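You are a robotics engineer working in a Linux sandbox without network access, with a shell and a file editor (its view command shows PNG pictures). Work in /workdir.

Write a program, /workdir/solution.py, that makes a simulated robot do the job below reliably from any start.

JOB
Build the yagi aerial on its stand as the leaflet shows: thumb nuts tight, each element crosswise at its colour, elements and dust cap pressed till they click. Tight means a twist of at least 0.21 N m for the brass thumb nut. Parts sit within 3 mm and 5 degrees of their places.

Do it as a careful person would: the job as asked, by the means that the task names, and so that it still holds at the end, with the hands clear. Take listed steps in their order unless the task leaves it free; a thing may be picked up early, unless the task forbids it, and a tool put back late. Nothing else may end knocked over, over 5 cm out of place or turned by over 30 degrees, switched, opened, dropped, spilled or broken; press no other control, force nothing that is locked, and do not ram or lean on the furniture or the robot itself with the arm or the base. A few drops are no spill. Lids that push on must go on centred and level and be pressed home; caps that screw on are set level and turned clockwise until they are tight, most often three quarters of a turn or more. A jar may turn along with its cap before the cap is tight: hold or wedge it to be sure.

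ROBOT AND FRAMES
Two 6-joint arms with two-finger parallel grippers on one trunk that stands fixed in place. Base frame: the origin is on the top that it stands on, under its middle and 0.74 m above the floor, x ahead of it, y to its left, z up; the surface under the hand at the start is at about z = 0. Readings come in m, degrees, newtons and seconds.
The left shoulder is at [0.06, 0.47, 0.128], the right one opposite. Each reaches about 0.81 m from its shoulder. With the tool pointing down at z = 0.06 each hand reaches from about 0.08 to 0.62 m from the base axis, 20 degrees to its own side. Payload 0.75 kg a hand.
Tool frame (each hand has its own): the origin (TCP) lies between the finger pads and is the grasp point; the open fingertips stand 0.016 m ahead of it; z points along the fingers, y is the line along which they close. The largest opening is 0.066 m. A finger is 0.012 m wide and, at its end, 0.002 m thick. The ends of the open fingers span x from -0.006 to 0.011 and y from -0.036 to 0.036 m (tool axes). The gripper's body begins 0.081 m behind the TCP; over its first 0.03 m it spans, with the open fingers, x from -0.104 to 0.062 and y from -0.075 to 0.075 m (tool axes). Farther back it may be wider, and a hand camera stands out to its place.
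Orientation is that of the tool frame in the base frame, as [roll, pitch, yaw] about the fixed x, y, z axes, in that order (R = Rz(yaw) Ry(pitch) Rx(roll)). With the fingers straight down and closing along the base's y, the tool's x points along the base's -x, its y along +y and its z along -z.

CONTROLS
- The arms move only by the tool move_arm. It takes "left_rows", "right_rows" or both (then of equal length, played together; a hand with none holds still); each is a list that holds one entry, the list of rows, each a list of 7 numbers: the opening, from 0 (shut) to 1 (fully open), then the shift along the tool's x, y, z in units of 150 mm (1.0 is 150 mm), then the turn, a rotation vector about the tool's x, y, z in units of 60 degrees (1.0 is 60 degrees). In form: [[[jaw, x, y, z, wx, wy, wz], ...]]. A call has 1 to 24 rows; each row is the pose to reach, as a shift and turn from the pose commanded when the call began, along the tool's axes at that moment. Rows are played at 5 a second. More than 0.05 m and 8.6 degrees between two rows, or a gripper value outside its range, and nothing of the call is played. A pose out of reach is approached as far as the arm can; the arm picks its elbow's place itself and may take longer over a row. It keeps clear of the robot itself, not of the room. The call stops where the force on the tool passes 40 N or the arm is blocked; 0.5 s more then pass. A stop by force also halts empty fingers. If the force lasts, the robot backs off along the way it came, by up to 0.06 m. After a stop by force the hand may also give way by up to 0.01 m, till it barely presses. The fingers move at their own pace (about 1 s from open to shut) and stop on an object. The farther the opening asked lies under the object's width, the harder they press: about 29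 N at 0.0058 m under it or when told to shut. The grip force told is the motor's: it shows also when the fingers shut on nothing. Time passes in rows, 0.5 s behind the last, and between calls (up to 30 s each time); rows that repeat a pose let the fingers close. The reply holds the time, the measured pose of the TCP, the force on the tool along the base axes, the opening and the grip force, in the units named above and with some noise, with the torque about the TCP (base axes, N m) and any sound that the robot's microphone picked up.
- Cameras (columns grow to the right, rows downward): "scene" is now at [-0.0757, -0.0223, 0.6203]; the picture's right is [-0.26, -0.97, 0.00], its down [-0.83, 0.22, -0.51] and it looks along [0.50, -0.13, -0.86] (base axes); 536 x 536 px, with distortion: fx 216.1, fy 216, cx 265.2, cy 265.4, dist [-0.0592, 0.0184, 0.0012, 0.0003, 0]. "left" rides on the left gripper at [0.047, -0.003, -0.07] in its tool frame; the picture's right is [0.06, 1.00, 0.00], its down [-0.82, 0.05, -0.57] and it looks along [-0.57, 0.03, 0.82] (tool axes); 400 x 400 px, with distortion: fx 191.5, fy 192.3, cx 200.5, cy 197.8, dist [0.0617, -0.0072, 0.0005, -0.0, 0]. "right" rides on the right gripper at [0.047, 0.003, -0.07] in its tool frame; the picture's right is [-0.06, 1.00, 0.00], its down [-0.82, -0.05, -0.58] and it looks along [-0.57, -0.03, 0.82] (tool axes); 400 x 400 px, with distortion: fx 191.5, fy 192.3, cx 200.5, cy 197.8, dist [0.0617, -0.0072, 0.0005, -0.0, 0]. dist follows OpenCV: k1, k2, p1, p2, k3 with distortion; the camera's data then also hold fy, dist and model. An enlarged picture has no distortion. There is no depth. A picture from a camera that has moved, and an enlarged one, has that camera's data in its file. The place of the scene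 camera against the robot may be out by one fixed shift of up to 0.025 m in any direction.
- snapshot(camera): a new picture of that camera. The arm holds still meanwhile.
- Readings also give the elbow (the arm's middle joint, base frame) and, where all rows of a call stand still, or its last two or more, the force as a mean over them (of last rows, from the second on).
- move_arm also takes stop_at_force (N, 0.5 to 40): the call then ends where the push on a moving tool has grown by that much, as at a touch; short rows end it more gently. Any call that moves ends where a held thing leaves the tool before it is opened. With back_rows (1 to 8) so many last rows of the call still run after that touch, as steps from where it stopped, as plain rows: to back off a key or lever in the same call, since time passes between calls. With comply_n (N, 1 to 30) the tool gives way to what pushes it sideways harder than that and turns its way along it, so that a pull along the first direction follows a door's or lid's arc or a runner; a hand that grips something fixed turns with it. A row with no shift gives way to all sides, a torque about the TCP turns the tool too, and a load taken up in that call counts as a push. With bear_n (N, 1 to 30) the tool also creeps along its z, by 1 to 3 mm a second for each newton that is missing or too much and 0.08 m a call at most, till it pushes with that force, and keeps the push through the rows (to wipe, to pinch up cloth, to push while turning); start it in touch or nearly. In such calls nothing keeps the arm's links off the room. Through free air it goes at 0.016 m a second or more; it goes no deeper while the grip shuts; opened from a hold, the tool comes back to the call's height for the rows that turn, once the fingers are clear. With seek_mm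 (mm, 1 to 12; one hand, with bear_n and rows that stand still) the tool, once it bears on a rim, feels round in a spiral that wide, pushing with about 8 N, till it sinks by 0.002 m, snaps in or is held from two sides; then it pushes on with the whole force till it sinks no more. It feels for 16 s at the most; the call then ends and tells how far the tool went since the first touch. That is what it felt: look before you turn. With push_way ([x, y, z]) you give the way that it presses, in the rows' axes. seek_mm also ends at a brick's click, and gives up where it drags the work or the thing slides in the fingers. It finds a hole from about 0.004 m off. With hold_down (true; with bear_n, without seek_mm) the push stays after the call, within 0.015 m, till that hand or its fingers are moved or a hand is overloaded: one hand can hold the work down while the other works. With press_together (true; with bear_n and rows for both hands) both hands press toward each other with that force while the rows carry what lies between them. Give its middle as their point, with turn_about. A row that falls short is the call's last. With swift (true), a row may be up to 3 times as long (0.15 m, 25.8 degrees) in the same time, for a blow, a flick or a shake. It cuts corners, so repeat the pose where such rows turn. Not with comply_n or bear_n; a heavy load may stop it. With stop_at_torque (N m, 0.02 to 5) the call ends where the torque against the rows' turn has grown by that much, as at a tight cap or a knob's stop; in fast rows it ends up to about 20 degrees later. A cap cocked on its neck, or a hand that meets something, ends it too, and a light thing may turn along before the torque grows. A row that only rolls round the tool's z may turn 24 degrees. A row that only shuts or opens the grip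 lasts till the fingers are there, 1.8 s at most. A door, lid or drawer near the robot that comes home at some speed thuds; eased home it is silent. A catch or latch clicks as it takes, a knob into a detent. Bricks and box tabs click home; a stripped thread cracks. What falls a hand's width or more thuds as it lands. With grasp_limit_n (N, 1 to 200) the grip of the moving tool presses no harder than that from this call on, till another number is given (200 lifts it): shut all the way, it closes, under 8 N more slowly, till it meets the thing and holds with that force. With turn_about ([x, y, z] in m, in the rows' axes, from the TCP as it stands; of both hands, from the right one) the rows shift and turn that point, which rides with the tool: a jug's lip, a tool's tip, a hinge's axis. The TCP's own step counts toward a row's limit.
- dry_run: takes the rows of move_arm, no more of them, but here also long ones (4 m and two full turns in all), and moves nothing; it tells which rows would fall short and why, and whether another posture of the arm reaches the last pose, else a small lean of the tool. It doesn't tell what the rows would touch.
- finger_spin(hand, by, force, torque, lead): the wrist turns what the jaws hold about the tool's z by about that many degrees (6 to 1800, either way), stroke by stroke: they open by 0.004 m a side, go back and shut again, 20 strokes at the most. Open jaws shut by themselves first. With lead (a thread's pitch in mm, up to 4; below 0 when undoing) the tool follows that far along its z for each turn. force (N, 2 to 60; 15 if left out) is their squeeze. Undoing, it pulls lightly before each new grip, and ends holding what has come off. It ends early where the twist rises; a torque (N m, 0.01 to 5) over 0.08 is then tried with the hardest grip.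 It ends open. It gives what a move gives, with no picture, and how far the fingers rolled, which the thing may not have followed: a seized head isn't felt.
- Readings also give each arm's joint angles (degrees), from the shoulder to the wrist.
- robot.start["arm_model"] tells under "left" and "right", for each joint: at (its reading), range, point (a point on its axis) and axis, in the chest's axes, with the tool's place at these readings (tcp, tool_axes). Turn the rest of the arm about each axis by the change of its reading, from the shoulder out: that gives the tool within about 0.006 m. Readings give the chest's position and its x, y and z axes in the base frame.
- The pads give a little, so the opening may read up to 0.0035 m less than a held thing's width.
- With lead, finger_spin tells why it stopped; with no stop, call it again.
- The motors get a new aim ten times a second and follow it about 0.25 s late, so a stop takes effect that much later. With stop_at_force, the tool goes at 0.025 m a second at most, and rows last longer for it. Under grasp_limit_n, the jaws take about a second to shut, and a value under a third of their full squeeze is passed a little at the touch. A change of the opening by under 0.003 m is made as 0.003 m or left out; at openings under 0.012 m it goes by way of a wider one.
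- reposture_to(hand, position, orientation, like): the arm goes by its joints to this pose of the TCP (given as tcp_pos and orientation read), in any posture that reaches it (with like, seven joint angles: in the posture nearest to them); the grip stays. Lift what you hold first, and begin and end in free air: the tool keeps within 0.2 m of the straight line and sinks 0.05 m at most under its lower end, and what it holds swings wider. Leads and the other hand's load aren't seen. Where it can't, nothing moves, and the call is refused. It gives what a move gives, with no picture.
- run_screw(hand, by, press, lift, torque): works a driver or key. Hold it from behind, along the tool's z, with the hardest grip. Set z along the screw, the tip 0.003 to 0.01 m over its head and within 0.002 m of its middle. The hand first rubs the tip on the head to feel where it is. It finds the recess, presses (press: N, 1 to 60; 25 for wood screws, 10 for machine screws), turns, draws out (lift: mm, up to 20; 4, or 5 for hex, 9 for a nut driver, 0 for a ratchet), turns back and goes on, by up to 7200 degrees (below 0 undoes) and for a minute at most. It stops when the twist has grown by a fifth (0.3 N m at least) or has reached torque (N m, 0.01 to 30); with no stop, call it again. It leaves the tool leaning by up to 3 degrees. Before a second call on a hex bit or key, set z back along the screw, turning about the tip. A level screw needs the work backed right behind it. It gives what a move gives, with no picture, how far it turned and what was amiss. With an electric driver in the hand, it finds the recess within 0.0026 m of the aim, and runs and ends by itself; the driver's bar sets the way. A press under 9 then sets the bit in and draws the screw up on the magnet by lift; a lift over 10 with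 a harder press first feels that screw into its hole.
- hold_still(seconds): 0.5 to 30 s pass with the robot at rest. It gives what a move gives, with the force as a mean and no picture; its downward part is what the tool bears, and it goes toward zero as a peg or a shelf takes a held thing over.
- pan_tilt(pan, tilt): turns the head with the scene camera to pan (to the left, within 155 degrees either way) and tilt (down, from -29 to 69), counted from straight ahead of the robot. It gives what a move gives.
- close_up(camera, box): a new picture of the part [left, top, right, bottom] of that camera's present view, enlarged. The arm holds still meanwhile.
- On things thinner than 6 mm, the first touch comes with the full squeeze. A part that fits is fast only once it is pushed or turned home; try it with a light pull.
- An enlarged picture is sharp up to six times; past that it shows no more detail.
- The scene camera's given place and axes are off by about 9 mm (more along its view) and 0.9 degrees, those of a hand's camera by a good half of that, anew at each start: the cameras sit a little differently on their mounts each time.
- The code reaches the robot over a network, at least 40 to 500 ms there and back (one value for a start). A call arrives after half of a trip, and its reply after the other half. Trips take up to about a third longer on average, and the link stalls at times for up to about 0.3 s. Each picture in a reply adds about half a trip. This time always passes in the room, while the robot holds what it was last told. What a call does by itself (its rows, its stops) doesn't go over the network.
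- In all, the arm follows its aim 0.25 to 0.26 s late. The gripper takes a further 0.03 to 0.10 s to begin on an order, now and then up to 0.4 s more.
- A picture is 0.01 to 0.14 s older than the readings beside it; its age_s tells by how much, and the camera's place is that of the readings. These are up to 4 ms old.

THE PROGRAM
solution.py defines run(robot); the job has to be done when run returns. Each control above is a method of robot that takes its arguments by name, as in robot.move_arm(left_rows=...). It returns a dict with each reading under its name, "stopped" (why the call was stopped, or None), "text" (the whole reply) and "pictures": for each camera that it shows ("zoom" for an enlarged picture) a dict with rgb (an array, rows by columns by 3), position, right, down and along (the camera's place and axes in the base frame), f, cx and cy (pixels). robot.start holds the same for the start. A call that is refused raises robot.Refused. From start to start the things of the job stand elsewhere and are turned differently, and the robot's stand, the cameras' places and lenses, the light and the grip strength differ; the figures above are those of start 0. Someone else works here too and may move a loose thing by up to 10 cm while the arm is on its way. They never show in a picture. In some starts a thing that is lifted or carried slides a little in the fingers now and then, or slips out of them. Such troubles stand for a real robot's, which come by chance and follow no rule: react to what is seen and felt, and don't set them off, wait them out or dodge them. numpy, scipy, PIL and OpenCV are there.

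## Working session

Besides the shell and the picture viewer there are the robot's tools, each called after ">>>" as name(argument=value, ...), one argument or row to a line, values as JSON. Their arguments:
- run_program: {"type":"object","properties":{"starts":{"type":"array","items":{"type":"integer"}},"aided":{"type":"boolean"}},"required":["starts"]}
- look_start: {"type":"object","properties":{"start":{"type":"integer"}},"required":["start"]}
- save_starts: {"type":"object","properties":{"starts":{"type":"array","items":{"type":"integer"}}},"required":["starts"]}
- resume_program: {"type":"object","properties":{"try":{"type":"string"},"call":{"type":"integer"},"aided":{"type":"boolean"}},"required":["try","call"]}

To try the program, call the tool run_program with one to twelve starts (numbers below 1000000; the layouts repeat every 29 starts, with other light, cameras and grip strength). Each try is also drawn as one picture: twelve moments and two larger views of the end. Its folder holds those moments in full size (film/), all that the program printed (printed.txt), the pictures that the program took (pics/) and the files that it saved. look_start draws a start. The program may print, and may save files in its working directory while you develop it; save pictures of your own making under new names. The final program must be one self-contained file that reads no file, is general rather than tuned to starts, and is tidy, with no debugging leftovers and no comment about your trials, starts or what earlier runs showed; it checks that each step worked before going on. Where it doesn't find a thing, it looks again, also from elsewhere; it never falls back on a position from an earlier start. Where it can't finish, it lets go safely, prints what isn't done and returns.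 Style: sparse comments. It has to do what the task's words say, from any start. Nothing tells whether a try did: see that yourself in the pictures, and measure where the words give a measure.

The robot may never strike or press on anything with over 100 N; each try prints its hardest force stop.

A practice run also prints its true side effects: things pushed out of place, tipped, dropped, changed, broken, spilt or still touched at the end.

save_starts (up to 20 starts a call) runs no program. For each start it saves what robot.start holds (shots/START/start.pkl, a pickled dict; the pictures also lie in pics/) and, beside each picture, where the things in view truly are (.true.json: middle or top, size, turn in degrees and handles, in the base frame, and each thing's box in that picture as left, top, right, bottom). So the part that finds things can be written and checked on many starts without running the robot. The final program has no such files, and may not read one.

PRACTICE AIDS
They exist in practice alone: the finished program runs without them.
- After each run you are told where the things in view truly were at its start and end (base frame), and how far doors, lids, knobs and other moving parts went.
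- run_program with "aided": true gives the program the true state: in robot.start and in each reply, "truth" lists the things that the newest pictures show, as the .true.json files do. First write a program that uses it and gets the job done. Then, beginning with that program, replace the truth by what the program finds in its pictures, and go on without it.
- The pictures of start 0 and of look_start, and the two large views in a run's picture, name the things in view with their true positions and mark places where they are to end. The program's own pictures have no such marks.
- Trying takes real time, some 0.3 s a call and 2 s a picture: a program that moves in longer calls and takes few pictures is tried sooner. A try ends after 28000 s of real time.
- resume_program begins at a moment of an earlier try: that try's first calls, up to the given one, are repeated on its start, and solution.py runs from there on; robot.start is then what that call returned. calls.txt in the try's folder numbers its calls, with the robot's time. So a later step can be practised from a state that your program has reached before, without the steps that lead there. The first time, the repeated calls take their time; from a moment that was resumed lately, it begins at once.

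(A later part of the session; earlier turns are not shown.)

View /workdir/v/a.png

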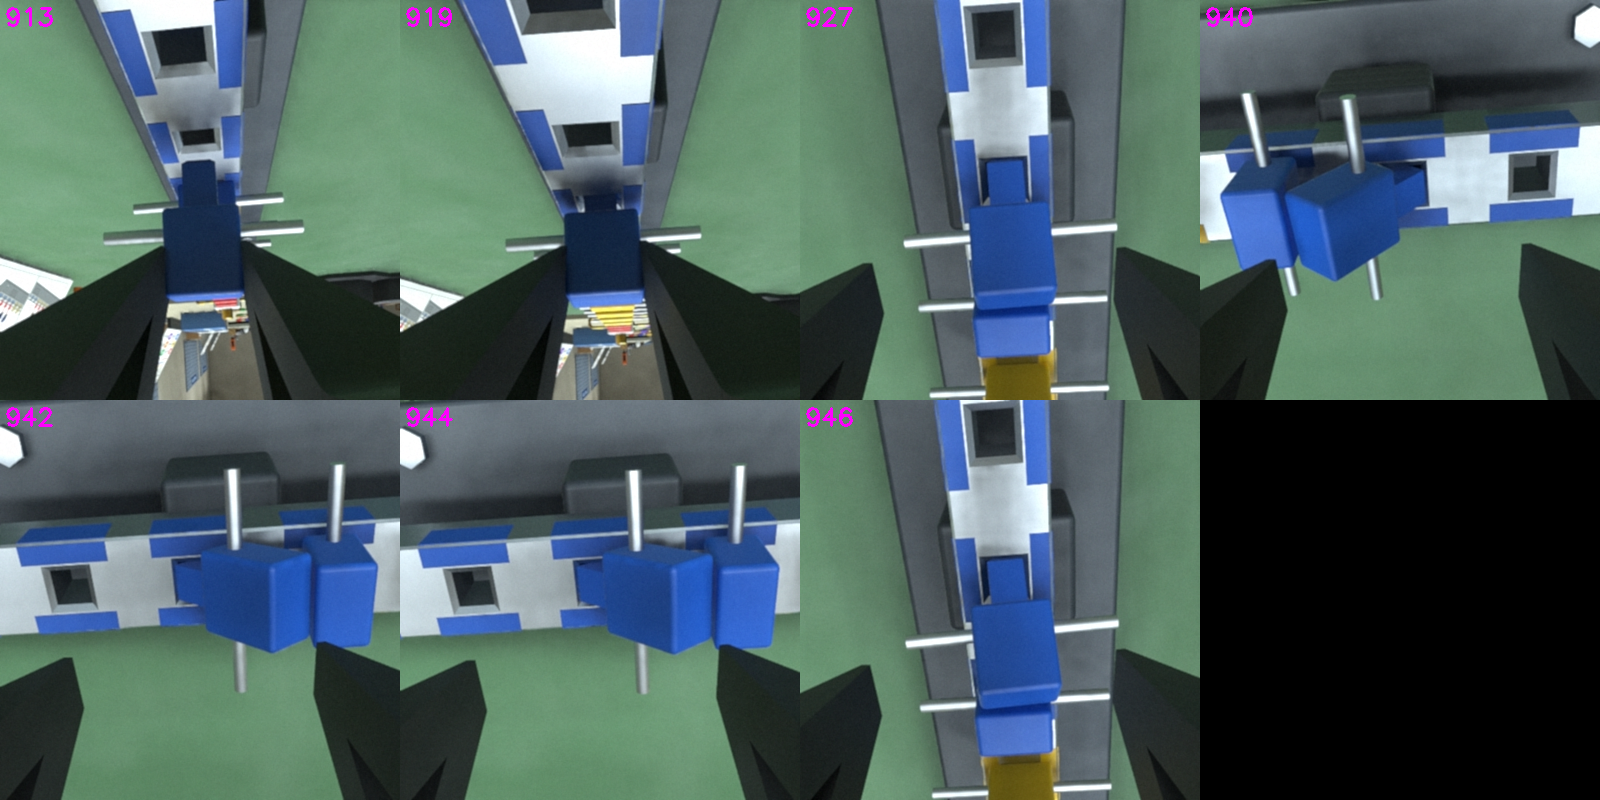

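```bash
cd /workdir; ls; wc -l src/*.py; cat src/a_kin.py src/d_arm.py
```

```text
D.pkl
__pycache__
build.sh
c_parts_old.py
cal.pkl
cal2.pkl
cal3.py
calib_dev.py
common.py
cp.py
dev.py
ed.py
lg.sh
mont.py
pics
pics.py
res.sh
runs
shots
snaps.py
solution.py
src
src_bak1
start0
survey.py
t.py
t1.py
t2.py
v
   173 src/a_kin.py
   317 src/b_fit.py
   159 src/c_parts.py
   182 src/d_arm.py
   241 src/e_see.py
   338 src/f_cell.py
   384 src/g_hands.py
   449 src/h_job.py
    43 src/x1.py
    21 src/x2.py
    37 src/x3.py
    14 src/x4.py
     2 src/x5.py
     4 src/x6.py
     6 src/x7.py
     5 src/x8.py
    40 src/xbase.py
    60 src/xdev.py
  2475 total
import copy
import functools
import itertools
import math
import re
import numpy as np
import cv2
from scipy.spatial.transform import Rotation
from scipy.spatial import ConvexHull

RAD = math.pi / 180
EX, EY, EZ = np.eye(3)


def rot(v):
    return cv2.Rodrigues(np.asarray(v, float).reshape(3, 1))[0]


def rotvec(R):
    return Rotation.from_matrix(R).as_rotvec()


def rx(a):
    c, s = math.cos(a), math.sin(a)
    return np.array([[1, 0, 0], [0, c, -s], [0, s, c]])


def ry(a):
    c, s = math.cos(a), math.sin(a)
    return np.array([[c, 0, s], [0, 1, 0], [-s, 0, c]])


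def rz(a):
    c, s = math.cos(a), math.sin(a)
    return np.array([[c, -s, 0], [s, c, 0], [0, 0, 1]])


def frame(p=(0, 0, 0), R=None):
    T = np.eye(4)
    T[:3, 3] = p
    if R is not None:
        T[:3, :3] = R
    return T


def inv(T):
    return frame(-T[:3, :3].T @ T[:3, 3], T[:3, :3].T)


def apply(T, P):
    return np.asarray(P, float) @ T[:3, :3].T + T[:3, 3]


def shifted(T, d):
    return frame(T[:3, 3] + d, T[:3, :3])


def nudged(T, x):
    """T after a shift x[:3] and a turn x[3:] about its own origin, both in outer axes."""
    return frame(T[:3, 3] + x[:3], rot(x[3:6]) @ T[:3, :3])


def between(A, B):
    return np.r_[B[:3, 3] - A[:3, 3], rotvec(B[:3, :3] @ A[:3, :3].T)]


def unit(v):
    return v / (np.linalg.norm(v) + 1e-12)


def wrap(a):
    return (a + math.pi) % (2 * math.pi) - math.pi


def heading(v):
    return math.atan2(v[1], v[0])


def pointing(yaw, lean=0.0):
    """Tool axes, fingers down; the camera looks toward yaw. lean > 0 swings the fingers that way too."""
    return rz(yaw) @ np.diag([-1.0, 1, -1]) @ ry(-lean)


class Chain:
    """Six-joint arm with a spherical wrist, sized from the robot's arm model."""
    FLANGE = np.array([[0, 0, 1.0], [0, 1, 0], [-1, 0, 0]])
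    USED = [0, 1, 3, 4, 5, 6]

    def __init__(self, model, chest):
        pts = np.array(model['point'])
        self.side = 1.0 if model['axis'][0][2] > 0 else -1.0
        self.base = pts[1] + chest
        upper = pts[3] - pts[1]
        self.l1 = np.linalg.norm(upper)
        self.l2 = np.linalg.norm(pts[5] - pts[3])
        self.l3 = np.linalg.norm(np.array(model['tcp']) - pts[5])
        self.crook = math.atan2(0.05955, 0.3)
        self.lo, self.hi = np.array(model['range'])[self.USED].T * RAD

    def links(self, q):
        s = self.side
        R1 = rz(s * q[0])
        R2 = R1 @ ry(q[1] + self.crook)
        elbow = self.base + R2[:, 2] * self.l1
        R3 = R1 @ ry(q[1] + q[2] - math.pi / 2)
        wrist = elbow + R3[:, 0] * self.l2
        R4 = R3 @ rx(s * q[3])
        R5 = R4 @ ry(q[4])
        T = frame(wrist + R5[:, 0] * self.l3, R5 @ rx(s * q[5]) @ self.FLANGE)
        axes = np.array([s * EZ, R1[:, 1], R1[:, 1], s * R3[:, 0], R4[:, 1], s * R5[:, 0]])
        return T, np.array([self.base, self.base, elbow, wrist, wrist, wrist]), axes

    def fk(self, q):
        return self.links(q)[0]

    def jacobian(self, q):
        T, pts, axes = self.links(q)
        return np.hstack([np.cross(axes, T[:3, 3] - pts), axes]).T

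    def refined(self, q, T):
        """Joint angles near q that put the tool at T."""
        scale = np.array([1, 1, 1, 0.2, 0.2, 0.2])
        for _ in range(2):
            J = self.jacobian(q) * scale[:, None]
            q = q + np.linalg.solve(J.T @ J + 1e-4 * np.eye(6), J.T @ (between(self.fk(q), T) * scale))
        return q

    def ik(self, T, margin=0.0):
        """Joint angles with the elbow up and the wrist bent downward, or None."""
        w = T[:3, 3] - T[:3, 2] * self.l3 - self.base
        r, d = math.hypot(w[0], w[1]), np.linalg.norm(w)
        c = (self.l1 ** 2 + self.l2 ** 2 - d * d) / (2 * self.l1 * self.l2)
        if abs(c) > 0.999:
            return None
        inner = math.acos(c)
        upper = math.atan2(r, w[2]) - math.asin(self.l2 * math.sin(inner) / d)
        head = math.atan2(w[1], w[0])
        q1 = upper - self.crook
        q2 = math.pi - inner + self.crook
        M = (rz(head) @ ry(q1 + q2 - math.pi / 2)).T @ T[:3, :3] @ self.FLANGE.T
        q = np.array([self.side * head, q1, q2, self.side * math.atan2(M[1, 0], -M[2, 0]),
                      math.acos(np.clip(M[0, 0], -1, 1)), self.side * math.atan2(M[0, 1], M[0, 2])])
        return q if self.allows(q, margin) else None

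    def allows(self, q, margin):
        return bool(np.all(q > self.lo + margin) and np.all(q < self.hi - margin))

    def weight(self, q):
        """The torque of the arm's weight on each joint."""
        T, pts, axes = self.links(q)
        shoulder, elbow, wrist = pts[1:4]
        places = np.array([shoulder + 0.7 * (elbow - shoulder), elbow + 0.35 * (wrist - elbow), elbow + 0.83 * (wrist - elbow),
                           wrist + 0.05 * T[:3, 2], apply(T, [-0.01, 0, -0.1])])
        carried = np.triu(np.ones((6, 5)), -1) * [0.8, 0.32, 0.41, 0.12, 0.8]
        lever = carried @ places - carried.sum(1)[:, None] * pts
        return 9.81 * (lever[:, 0] * axes[:, 1] - lever[:, 1] * axes[:, 0])

    def steps(self, a, b):
        """Angles and tool poses from the angles a to b, no farther apart than two rows may be."""
        count = 1
        while True:
            angles = np.linspace(a, b, count + 1)
            poses = [self.fk(q) for q in angles]
            D = np.array([between(*pair) for pair in zip(poses, poses[1:])])
            excess = max(np.linalg.norm(D[:, :3], axis=1).max() / 0.047, np.linalg.norm(D[:, 3:], axis=1).max() / RAD / 8.3)
            if excess <= 1:
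                return list(zip(angles, poses))[1:]
            count = math.ceil(count * excess)


def tool_pose(reply, hand):
    R = Rotation.from_euler('xyz', reply[hand + '_orientation'], degrees=True).as_matrix()
    return frame(reply[hand + '_tcp_pos'], R)


WIDEST = 0.066
LEAD = np.array([[-0.15, -1.9, -0.7, 0, 0, 0], [0.15, -0.1, 0, 0, 0, 0]]) * RAD
STIFFNESS = np.array([43, 265, 227, 10, 37, 10])


class Trouble(Exception):
    """A step did not work out."""


class Arm:
    """One arm: its readings, its errors as far as they are known, and moves that allow for joint friction."""

    def __init__(self, robot, hand):
        self.robot, self.hand = robot, hand
        self.chain = Chain(robot.start['arm_model'][hand], np.array(robot.start['chest position']))
        self.lens = robot.start['pictures'][hand]
        self.nominal_eye = inv(tool_pose(robot.start, hand)) @ camera_pose(self.lens)
        self.errors = np.zeros(18)
        self.lead, self.way = LEAD.copy(), np.zeros(6, int)
        self.synced = self.clicked = False
        self.jaw, self.load, self.hold, self.origin = 1.0, None, None, None
        self.note(robot.start)
        self.aim, self.order = self.q.copy(), self.chain.fk(self.q)

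    def angles(self, T):
        q = self.chain.ik(T)
        return self.chain.refined(self.q, T) if q is None or abs(q - self.q).max() > 0.02 else q

    def listen(self, reply):
        self.clicked |= bool(re.search('heard.*(snap|click)', reply.get('text', '')))
        return reply

    def note(self, reply):
        self.reply = self.listen(reply)
        self.q = np.array(reply[self.hand + '_joint angles'])[Chain.USED] * RAD
        self.q = self.angles(tool_pose(reply, self.hand))
        self.width = reply[self.hand + '_gripper_width']
        return reply

    def bent(self, q, errors=None):
        e = self.errors if errors is None else errors
        return e[:6] + e[6:12] * self.chain.weight(q)

    def pose(self, q=None, errors=None):
        q = self.q if q is None else q
        return self.chain.fk(q + self.bent(q, errors))

    def mount(self, errors=None):
        return nudged(self.nominal_eye, (self.errors if errors is None else errors)[12:])

    def slope(self, q):
        """How the camera's pose changes with each of the errors."""
        T, pts, axes = self.chain.links(q + self.bent(q))
        J = np.hstack([np.cross(axes, apply(T, self.mount()[:3, 3]) - pts), axes]).T
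        return np.hstack([J, J * self.chain.weight(q), np.kron(np.eye(2), T[:3, :3])])

    def solve(self, T, margin=4 * RAD):
        """The readings at which the tool is truly at T, or None."""
        q = self.chain.ik(T)
        if q is None:
            return None
        q = q - self.bent(q - self.bent(q))
        return q if self.chain.allows(q, margin) else None

    def sync(self):
        """Makes the commanded pose known again, by commanding the present one."""
        T = self.chain.fk(self.q)
        self.note(self.robot.reposture_to(hand=self.hand, position=list(T[:3, 3]), like=self.reply[self.hand + '_joint angles'],
                                          orientation=list(Rotation.from_matrix(T[:3, :3]).as_euler('xyz', degrees=True))))
        self.aim, self.order, self.lead, self.synced = self.angles(T), T, LEAD.copy(), True

    def play(self, rows, order, **options):
        """Plays rows that end at the pose order; returns why they stopped, if they did."""
        reply = self.note(self.robot.move_arm(**{self.hand + '_rows': [np.array(rows).tolist()]}, **options))
        if reply['stopped']:
            self.aim, self.order, self.synced = self.q.copy(), tool_pose(reply, self.hand), False
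        elif 'out of reach' in reply['text']:
            self.sync()
        else:
            self.order = order
        return reply['stopped']

    def send(self, aims, **options):
        """Plays joint aims as rows."""
        legs = [step for a, b in zip([self.aim] + aims, aims) for step in self.chain.steps(a, b)]
        for k in range(0, len(legs), 24):
            if k and self.order is not legs[k - 1][1]:
                return self.send([q for q, _ in legs[k:]], **options)
            back, (aim, order) = inv(self.order), legs[k:k + 24][-1]
            self.aim = aim
            rows = [[self.jaw, *(D[:3, 3] / 0.15), *(rotvec(D[:3, :3]) / RAD / 60)] for D in (back @ T for _, T in legs[k:k + 24])]
            if self.play(rows, order, **options):
                return self.reply['stopped']
        return None

    def follow(self, path, learn=True, **options):
        """Goes along a path of readings; each joint is led by what it lagged when it last went that way."""
        before, aims, joints = self.q, [], np.arange(6)
        aim, at, way = self.aim, self.q, self.way
        for q in path:
            moving = (abs(q - at) > 0.04 * RAD) | (joints > 2)
            way = np.where(moving, (q > at) & (joints < 3), way)
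            aim, at = np.where(moving, q + self.lead[way, joints], aim), np.where(moving, q, at)
            aims.append(aim)
        stop = self.send(aims + [aim], **options)
        self.way = way
        if learn and not stop:
            miss = path[-1] - self.q
            sure = (abs(self.q - before) > 0.05 * RAD) | (miss * (2 * way - 1) > 0) | (joints > 2)
            change = np.clip(aim - self.q - self.lead[way, joints], -0.6 * RAD, 0.6 * RAD)
            self.lead[way, joints] += sure * change * [0.4, 0.6, 0.5, 0.3, 0.3, 0.3]
            self.lead[1 - way, joints] += sure * change * [0.25, 0.1, 0.3, 0, 0, 0]
            self.synced &= bool(abs(self.lead - LEAD).max() < 1.7 * RAD)
        return stop

    def grip(self, width, **options):
        self.jaw = float(np.clip(width / WIDEST, 0, 1))
        self.send([self.aim], **options)
        return self.width

    def take(self, thing):
        self.grip(0)
        self.load, self.hold, self.origin = thing, inv(self.pose()) @ thing.T, self.pose()
        return self.width

    def roll(self, angle, pace=23 * RAD, rest=0, **options):
        """Turns the last joint alone, clockwise as seen along the fingers."""
        count = max(1, math.ceil(abs(angle) / pace))
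        for chunk in np.array_split(np.full(count, angle / count), math.ceil(count / 24)):
            turns = np.cumsum(np.r_[chunk, np.zeros(rest)])
            self.aim = self.aim + np.eye(6)[5] * turns[-1] * self.chain.side
            if self.play([[self.jaw, 0, 0, 0, 0, 0, turn / RAD / 60] for turn in turns], self.order @ frame(R=rz(turns[-1])), **options):
                return self.reply['stopped']
        return None

    def line(self, T, step=0.01):
        """Readings along the straight way to T, or None."""
        start = self.pose()
        x = between(start, T)
        count = max(1, math.ceil(np.linalg.norm(x[:3]) / step), math.ceil(np.linalg.norm(x[3:]) / (step * 8)))
        path = [self.solve(nudged(start, x * k / count), RAD) for k in range(1, count + 1)]
        if any(q is None for q in path) or abs(np.diff([self.q] + path, axis=0)).max() > 1:
            return None
        return path

    def move(self, T, step=0.01, **options):
        path = self.line(T, step)
        if path is None:
            raise Trouble('a pose is out of reach')
        return self.follow(path, **options)

    def settle(self, T, within=0.0007, point=(0, 0, 0), tries=5):
        """Corrects the tool's pose until this point of it is near where T has it; height counts half."""
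        for left in range(tries, -1, -1):
            miss = np.linalg.norm((apply(self.pose(), point) - apply(T, point)) * [1, 1, 0.5])
            if miss < within or not left:
                return miss
            self.move(T, 0.02)

    def bear(self, T, force, point, stir=0.0):
        """Aims beyond T so far that this point of the tool presses straight down with about that force; it may circle by stir (m)."""
        circle = [self.solve(shifted(T, rz(a * RAD) @ EX * stir * (a < 400)), 0) for a in (range(0, 500, 60) if stir else (0, 0))]
        if any(q is None for q in circle):
            raise Trouble('a pose is out of reach')
        strain = self.chain.jacobian(circle[-1]).T @ np.r_[-EZ, np.cross(T[:3, :3] @ point, -EZ)] * force / STIFFNESS
        return self.follow([self.q + (circle[-1] + strain - self.q) * t for t in (0.4, 0.6, 0.8)] + [q + strain for q in circle], False)

    def look(self, place, span, held=False):
        """An enlarged view of span (m) round a place; with held, in the tool's frame."""
        lens = self.lens
        p = apply(inv(self.mount() if held else self.pose() @ self.mount()), place)
        depth, side = max(p[2], 0.03), len(lens['rgb'])
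        size = int(np.clip(span * lens['f'] / depth, side / 6, side))
        corner = np.clip([lens['cx'], lens['cy']] + lens['f'] * p[:2] / depth - size / 2, 0, side - size).astype(int).tolist()
        pic = self.listen(self.robot.close_up(camera=self.hand, box=corner + [c + size for c in corner]))['pictures']['zoom']
        self.q = self.angles(camera_pose(pic) @ inv(self.nominal_eye))
        return View(pic, self.mount() if held else self.pose() @ self.mount())

    def fingers(self, held=False):
        return [s if held else s.moved(self.pose()) for s in finger_solids(self.width)]
```

```bash
cd /workdir; cat src/f_cell.py
```

```text
class Thing:
    def __init__(self, kind, T, shape=None, sure=False):
        self.kind, self.shape, self.sure = kind, shape or SHAPES[kind], sure
        self.built = self.clicked = False
        self.put(T)

    def put(self, T):
        if self.kind in ORDER and T[2, 0] > 0.3:
            T = T @ frame(R=rz(math.pi))
        self.T, self.solids, self.points = T, [s.moved(T) for s in self.shape.solids], apply(T, self.shape.points)
        self.lo, self.hi = self.points.min(0), self.points.max(0)
        self.middle = self.solids[0].corners.mean(0)


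def fixture(kind, *solids):
    shape = Shape(0)
    shape.solids = list(solids)
    return Thing(kind, np.eye(4), shape)


def wires(solid, step):
    """Points on the lines between a solid's corners that lie on its surface."""
    P = [a + (b - a) * t for a, b in itertools.combinations(solid.corners, 2)
         for t in np.linspace(0, 1, 2 + int(np.linalg.norm(b - a) / step))]
    P = np.array(P)[solid.distance(np.array(P)) > -1e-4]
    return P[np.unique(np.floor(P / step), axis=0, return_index=True)[1]]


@functools.lru_cache(None)
def gripper(width):
    """The hand at this opening (mm), in the tool's frame."""
    s = Shape(0)
    lump = Solid([mm(x, y, z) for x, z in ((-30, -76), (-72, -72), (-110, -92), (-90, -145), (-30, -145)) for y in (-32, 32)])
    s.solids = finger_solids(width * MM) + [
        block(mm(-33, -39 - width / 2, -81), mm(29, 39 + width / 2, -54)), block(mm(-39, -79, -119), mm(39, 79, -77)),
        block(mm(30, -23, -108), mm(66, 23, -67)), block(mm(-43, -39, -230), mm(43, 39, -115)), lump]
    tips = mm(*[[x, side * (width / 2 + y), 16] for x in (-1.8, 3.2, 8.2) for y in (0, 2.3) for side in (-1, 1)])
    s.points = np.vstack([tips] + [wires(solid, 0.008 if k < 2 else 0.02) for k, solid in enumerate(s.solids)])
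    return s


def gap(shape, T, things, most=0.03):
    """The clearance between a shape at T and the things, up to most."""
    P = apply(T, shape.points)
    lo, hi, back = P.min(0), P.max(0), inv(T)
    for thing in things:
        if (thing.lo - hi).max() > most or (lo - thing.hi).max() > most:
            continue
        near = P[((P > thing.lo - most) & (P < thing.hi + most)).all(1)]
        if len(near):
            most = min(most, *(solid.distance(near).min() for solid in thing.solids))
        near = apply(back, thing.points[((thing.points > lo - most) & (thing.points < hi + most)).all(1)])
        if len(near):
            most = min(most, *(solid.distance(near).min() for solid in shape.solids))
    return most


class Cell:
    """The robot, what is known of its bench, and safe ways across it."""

    def __init__(self, robot):
        self.robot = robot
        self.arms = [Arm(robot, hand) for hand in ('left', 'right')]
        self.body = [fixture('trunk', prism((0, 0), 0.06, 0, 0.04)), fixture('pole', prism((0, 0), 0.035, 0, 0.7))]
        self.body += [fixture('base', prism(arm.chain.base, 0.112, 0, 0.021, 8), prism(arm.chain.base, 0.08, 0, 0.17)) for arm in self.arms]
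        self.furniture, self.parts, self.stand, self.boom = [], [], None, None
        self.scene_error, self.dice = np.eye(4), np.random.default_rng(0)

    def things(self, *without):
        every = self.body + self.furniture + [self.stand, self.boom] + self.parts
        return [t for t in every if t is not None and t not in without and all(t is not arm.load for arm in self.arms)]

    def room(self, arm, q, things, width=None, most=0.03):
        """The clearance of hand, forearm and load at these readings."""
        T, pts, _ = arm.chain.links(q + arm.bent(q))
        hand = gripper(round((arm.width if width is None else width) / MM / 2) * 2)
        least = gap(hand, T, things, min(most, lowest(hand, T)))
        forearm = np.linspace(pts[2], pts[3], 6)
        least = min([least] + [s.distance(forearm).min() - 0.04 for t in things if t.hi[2] > 0.2 for s in t.solids])
        if arm.load is not None:
            least = gap(arm.load.shape, T @ arm.hold, things, min(least, lowest(arm.load.shape, T @ arm.hold)))
        return least

    def route(self, arm, goal, start=None):
        """Readings to pass on the way to goal, or None."""
        start, things = arm.q if start is None else start, self.things()
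        ends = [(arm.pose(q), self.room(arm, q, things)) for q in (start, goal)]

        def free(a, b, margin=0.025):
            count = max(2, int(abs((b - a) * [3, 3, 2, 1, 1, 1]).max() / (0.04 if arm.load is self.boom else 0.07)))
            for t in sorted(np.arange(1, count + 1) / count, key=lambda t: abs(t - 0.5)):
                q = a + (b - a) * t
                T = arm.pose(q)
                need = min([margin] + [room - 0.002 + 10 * margin * np.linalg.norm(T[:3, 3] - U[:3, 3]) for U, room in ends])
                if self.room(arm, q, things) < need:
                    return False
            return True

        def above(T, height):
            qs = (arm.solve(frame([*(T[:2, 3] + (arm.chain.base[:2] - T[:2, 3]) * k), max(height, T[2, 3])], T[:3, :3]), RAD) for k in (0, 0.15))
            return next((q for q in qs if q is not None), None)

        def ways():
            yield []
            for height in (0.11, 0.17, 0.24):
                up, over = (above(T, height) for T, _ in ends)
                yield from ([up], [over], [up, over])
            up, over = (above(T, 0.15) for T, _ in ends)
            for x, y, z in itertools.product((0.29, 0.25, 0.32), (0.15, 0.3, 0.0), (0.17, 0.23)):
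                middle = arm.solve(frame([x, y * np.sign(arm.chain.base[1]), z], pointing(0)), 0)
                if middle is not None:
                    turn = [np.r_[middle[:5], q[5]] for q in (start, goal)]
                    yield from ([up, *turn, over], [up, turn[0], over], [up, turn[1], over])
        for way in ways():
            path = [start] + [q for q in way if q is not None] + [goal]
            if all(free(a, b) for a, b in zip(path, path[1:])):
                return path[1:]
        for margin in (0.022, 0.012):
            path = self.explore(arm, start, goal, functools.partial(free, margin=margin))
            if path:
                return path
        return None

    def explore(self, arm, start, goal, free):
        """Grows a tree of free moves from either end till the two meet."""
        trees = [[start]], [[goal]]
        for k in range(1200):
            mine, other = trees[k % 2], trees[1 - k % 2]
            branch = mine[-self.dice.integers(min(len(mine), 8)) - 1] if k % 4 < 2 else mine[self.dice.integers(len(mine))]
            q = branch[-1] + self.dice.normal(0, [0.2, 0.15, 0.2, 0.3, 0.3, 0.6]) * self.dice.uniform(0.1, 1.3)
            if arm.chain.allows(q, 0.1) and q[4] > 0.3 and q[2] > 0.35 and abs(q[3]) < 2.4 and free(branch[-1], q):
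                mine.append(branch + [q])
                nearest = min(other, key=lambda b: self.effort(b[-1], q))
                if free(q, nearest[-1]):
                    path, short = (mine[-1] + nearest[::-1])[::1 - 2 * (k % 2)], [0]
                    while short[-1] < len(path) - 1:
                        at = short[-1]
                        short.append(next(j for j in range(len(path) - 1, at, -1) if j == at + 1 or free(path[at], path[j])))
                    return [path[j] for j in short[1:]]
        return None

    def travel(self, arm, goal):
        for other in self.arms:
            if other is not arm:
                self.park(other)
        self.drive(arm, goal)

    def drive(self, arm, goal):
        if not arm.synced:
            arm.sync()
        path = goal is not None and self.route(arm, goal)
        if not path:
            raise Trouble('no free way for the %s arm' % arm.hand)
        stop = arm.follow(path)
        if stop:
            raise Trouble(stop)

    def park(self, arm):
        goal = np.array([-72, -17, 94, 0, 103, 0]) * RAD
        if abs(arm.q - goal).max() > 0.1:
            self.drive(arm, goal)

    def viewpoints(self, arm, place, distances=(0.19,), leans=(0, -25, 20), step=30):
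        """Readings at which the camera has place just above its fingers."""
        things = self.things()
        for distance, lean, yaw in itertools.product(distances, leans, range(0, 360, step)):
            T = frame(R=pointing(yaw * RAD, lean * RAD))
            T[:3, 3] = place - apply(T @ arm.mount(), unit(np.array([0, -0.36, 1])) * distance)
            q = arm.solve(T)
            if q is not None and q[4] > 0.3 and self.room(arm, q, things) > 0.028:
                yield q

    def effort(self, a, b):
        return float(abs((a - b) * [1.5, 1.5, 1, 1, 1, 1]).max())

    def solids(self, *kinds):
        return [s for t in self.things() if t.kind in kinds for s in t.solids]

    def floor(self, p):
        low = [self.stand.solids[0]] + [t.solids[0] for t in self.furniture if t.hi[2] < 0.03]
        return max([0.0] + [s.corners[:, 2].max() for s in low if s.distance(np.r_[p[:2], 0.004]) < 0])

    def scene_views(self, pans=(0, 28, -28)):
        spots = {0: [(0.3, 0.2), (0.3, -0.2), (0.55, 0), (0.15, 0)], 28: [(0.2, 0.55), (0.48, 0.5)], -28: [(0.2, -0.55), (0.48, -0.5)]}
        views = []
        for arm in self.arms:
            self.park(arm)
        for pan in pans:
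            self.robot.pan_tilt(pan=pan, tilt=56)
            whole = self.robot.snapshot(camera='scene')['pictures']['scene']
            view = View(whole, self.scene_error @ camera_pose(whole))
            for spot in spots[pan]:
                size = int(view.f * 0.8)
                corner = np.clip(view.project([*spot, 0]) - size / 2, 0, view.w - size).astype(int).tolist()
                pic = self.robot.close_up(camera='scene', box=corner + [c + size for c in corner])['pictures']['zoom']
                views.append(View(pic, self.scene_error @ camera_pose(pic)))
        return views

    def find_fixtures(self):
        for _ in range(3):
            views = self.scene_views()
            T = find_stand(views[:4], self.solids('trunk', 'base'))
            if T is not None:
                break
        else:
            raise Trouble('the stand is not to be seen')
        self.stand = Thing('stand', frame([*T[:2, 3], 0], rz(heading(T[:, 0]))))
        self.scene_error = self.stand.T @ inv(T)
        for view in views:
            view.pose = self.scene_error @ view.pose
        self.survey(views)

    def survey(self, views=None):
        """Finds everything that the head's camera shows."""
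        views = views or self.scene_views()
        if self.boom is None or not self.boom.built:
            T = find_boom(views, self.solids('trunk', 'base', 'stand'))
            if T is not None:
                self.boom = Thing('boom', frame([*T[:2, 3], 0.02], rz(heading(T[:, 0]))))
        if not self.furniture:
            self.furniture = [Thing('furniture', T, shape) for shape, T in find_furniture(views, self.solids('trunk', 'base', 'boom'))]
        self.sight(views, (0.3, 0), 1.5, False)

    def sight(self, views, centre, size, close, covers=()):
        """Brings the list of loose parts in line with what these views show."""
        things = [t for t in self.things() if t.kind != 'pole']
        big = [s for t in things if t.kind not in STOCK or t.built for s in t.solids] + list(covers)
        hidden = [s for t in things if t.built or t.kind in ('trunk', 'base', 'boom') or t.hi[2] > 0.1 for s in t.solids] + list(covers)
        spots = [(colour, p, view) for view in views for colour, p in blobs(view, hidden)]
        if not any(t.kind == 'black' and (t.built or t.sure and np.linalg.norm(t.middle[:2] - centre) > size) for t in self.parts):
            spots += [('black', p, min(views, key=lambda v: abs(v.project(p) - v.w / 2).max())) for p in dark_spots(views, centre, size, hidden)]
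        found = []
        for colour, p, view in sorted(spots, key=lambda s: abs(s[2].project(s[1]) - s[2].w / 2).max()):
            if any(colour == c and np.linalg.norm(p - t.middle) < (0.012 if close else 0.022) for c, t, _ in found):
                continue
            kind, fit = recognise(view, colour, p, big, self.floor)
            if fit.score > 0.52 and fit.shown > 0.4 or colour != 'black' and fit.score > 0.3:
                sure = close and fit.shown > 0.65 and fit.score > 0.6 and view.pixels(MM, p) > 1.2
                found.append((colour, Thing(kind, fit.T, sure=bool(sure)), fit.score))
        blacks = sorted((f for f in found if f[0] == 'black'), key=lambda f: -f[2])
        found = [thing for colour, thing, _ in found if colour != 'black'] + [f[1] for f in blacks[:1]]

        def exposed(thing):
            P = thing.solids[0].corners
            return any(v.inside(v.project(P), 6).all() and not any(s.hides(v.eye, P, 0.003).any() for s in big) for v in views)
        for old in [t for t in self.things() if t.kind in STOCK and not t.built]:
            alike = [t for t in found if COLOUR.get(t.kind, t.kind) == COLOUR.get(old.kind, old.kind)]
            twin = min(alike, key=lambda t: np.linalg.norm(t.middle - old.middle), default=None)
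            apart = 1.0 if twin is None else np.linalg.norm(twin.middle - old.middle)
            if apart < 0.024:
                found.remove(twin)
                if twin.sure or not (old.sure and apart < 0.016 or close):
                    old.kind, old.shape, old.sure = twin.kind, twin.shape, twin.sure
                    old.put(twin.T)
            elif exposed(old) and (close or old.kind != 'black' or twin):
                self.parts.remove(old)
        self.parts += found

    def measure_fingers(self, arm):
        """Where the camera sits against the fingertips: (pose in the tool's frame, information)."""
        results = []
        for width in (0.04, WIDEST):
            arm.grip(width)
            view = arm.look(mm(0, 0, 8), 0.09, True)
            guesses = [frame(view.pose[:3, 2] * depth) for depth in np.arange(-0.015, 0.016, 0.005)]
            fit = best_fit(view, finger_shape(arm.width), guesses, 45, doubt(0.01, 0.6))
            if fit.score > 0.4:
                results.append((inv(fit.T) @ view.pose, about(fit.info, fit.T[:3, 3], view.eye)))
        return results

    def calibrate(self):
        """Learns each arm's errors and the stand's true place from views of the stand."""
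        sigma = np.r_[np.array([1.2, 1.2, 1.2, 2.5, 2.5, 2.5]) * RAD, np.array([0.01, 0.06, 0.1, 0.5, 0.5, 0.5]) * RAD, [0.006] * 3, [0.6 * RAD] * 3]
        prior = np.diag(np.r_[sigma, sigma, 0.03, 0.03, 0.0004, 0.03 * RAD, 0.03 * RAD, 1.5 * RAD] ** -2.0)
        first, mounts, sights, fit_floor = self.stand.T, [], [], np.linalg.inv(doubt(0.0005, 0.12))

        def rows(k, q):
            arm, J = self.arms[k], np.zeros((6, 42))
            J[:, 18 * k:18 * k + 18], J[:, 36:] = arm.slope(q), -np.eye(6)
            J[:3, 39:] = -np.cross(np.eye(3), (arm.pose(q) @ arm.mount())[:3, 3] - self.stand.T[:3, 3]).T
            return J

        def adjust():
            for _ in range(4):
                x = np.r_[self.arms[0].errors, self.arms[1].errors, between(first, self.stand.T)]
                terms = [(np.eye(6, 42, 18 * k + 12), between(self.arms[k].mount(), M), W) for k, M, W in mounts]
                terms += [(rows(k, q), between(self.arms[k].pose(q) @ self.arms[k].mount(), self.stand.T @ M), W) for k, q, M, W in sights]
                H, g = prior.copy(), -prior @ x
                for J, r, W in terms:
                    W = W / max(1, (r @ W @ r / 20) ** 0.5)
                    H, g = H + J.T @ W @ J, g + J.T @ W @ r
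                step = np.linalg.solve(H, g)
                for k, arm in enumerate(self.arms):
                    arm.errors = arm.errors + step[18 * k:18 * k + 18]
                before = self.stand.T
                self.stand.put(nudged(before, step[36:]))
                self.scene_error = self.stand.T @ inv(before) @ self.scene_error
                for thing in self.furniture + self.parts + [self.boom] * bool(self.boom):
                    thing.put(self.stand.T @ inv(before) @ thing.T)
            return np.linalg.inv(H)

        def floored(info, floor):
            return np.linalg.inv(np.linalg.inv(info + doubt(1, 60)) + floor)
        cov = adjust()
        for k, arm in enumerate(self.arms):
            options = [(q, x) for x in (45, 130, 425) for q in self.viewpoints(arm, apply(self.stand.T, mm(x, 0, 25)), (0.22,), (0, -30, 30, -50), 30)
                       if arm.pose(q)[2, 3] > 0.115 and self.room(arm, q, self.things(), most=0.06) > 0.055]
            good = 0
            while options and good < 10:
                def gain(option):
                    J = rows(k, option[0])
                    return np.linalg.slogdet(np.eye(6) + np.linalg.solve(4 * fit_floor, J @ cov @ J.T))[1] - 1.2 * self.effort(arm.q, option[0])
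                q, x = options.pop(int(np.argmax([gain(o) for o in options])))
                self.travel(arm, q)
                if not any(m[0] == k for m in mounts):
                    mounts += [(k, M, floored(info, fit_floor / 4)) for M, info in self.measure_fingers(arm)]
                    cov = adjust()
                mark = apply(self.stand.T, mm(x, 0, 25))
                view = arm.look(mark, 0.26)
                J = rows(k, arm.q)
                vague = np.linalg.inv(about(np.linalg.inv(J @ cov @ J.T + fit_floor), view.eye, mark))
                spread = np.sqrt(np.diag(vague)[:3].max())
                offsets = [np.zeros(6)] + list(self.dice.multivariate_normal(np.zeros(6), vague, 40 if spread > 0.004 else 0))
                guesses = [nudged(frame(mark), d) @ inv(frame(mark)) @ self.stand.T for d in offsets]
                covers = arm.fingers() + self.solids('boom')
                fit = best_fit(view, SHAPES['stand'], guesses, view.pixels(0.008 + 3 * spread, mark),
                               about(np.linalg.inv(vague * 4), mark, self.stand.T[:3, 3]), covers, 5, (12, 8, 5, 3))
                if fit.score > 0.5:
                    good += 1
                    sights.append((k, arm.q, inv(fit.T) @ view.pose, floored(about(fit.info, fit.T[:3, 3], view.eye), fit_floor)))
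                    cov = adjust()
                self.debug('cal', arm.hand, x, 'score', fit.score, 'spread', spread * 1e3, 'miss', (apply(fit.T, mm(x, 0, 25)) - mark) * 1e3)
            if good < 4 or not any(m[0] == k for m in mounts):
                raise Trouble('the %s camera does not make out the stand' % arm.hand)
        self.debug('errors', [np.r_[a.errors[:12] / RAD, a.errors[12:15] * 1e3, a.errors[15:] / RAD] for a in self.arms], self.stand.T[:3, 3] * 1e3)
        self.debug('resid', np.array([between(self.arms[k].pose(q) @ self.arms[k].mount(), self.stand.T @ M) for k, q, M, W in sights]).std(0) * [1e3, 1e3, 1e3, 57, 57, 57])
```

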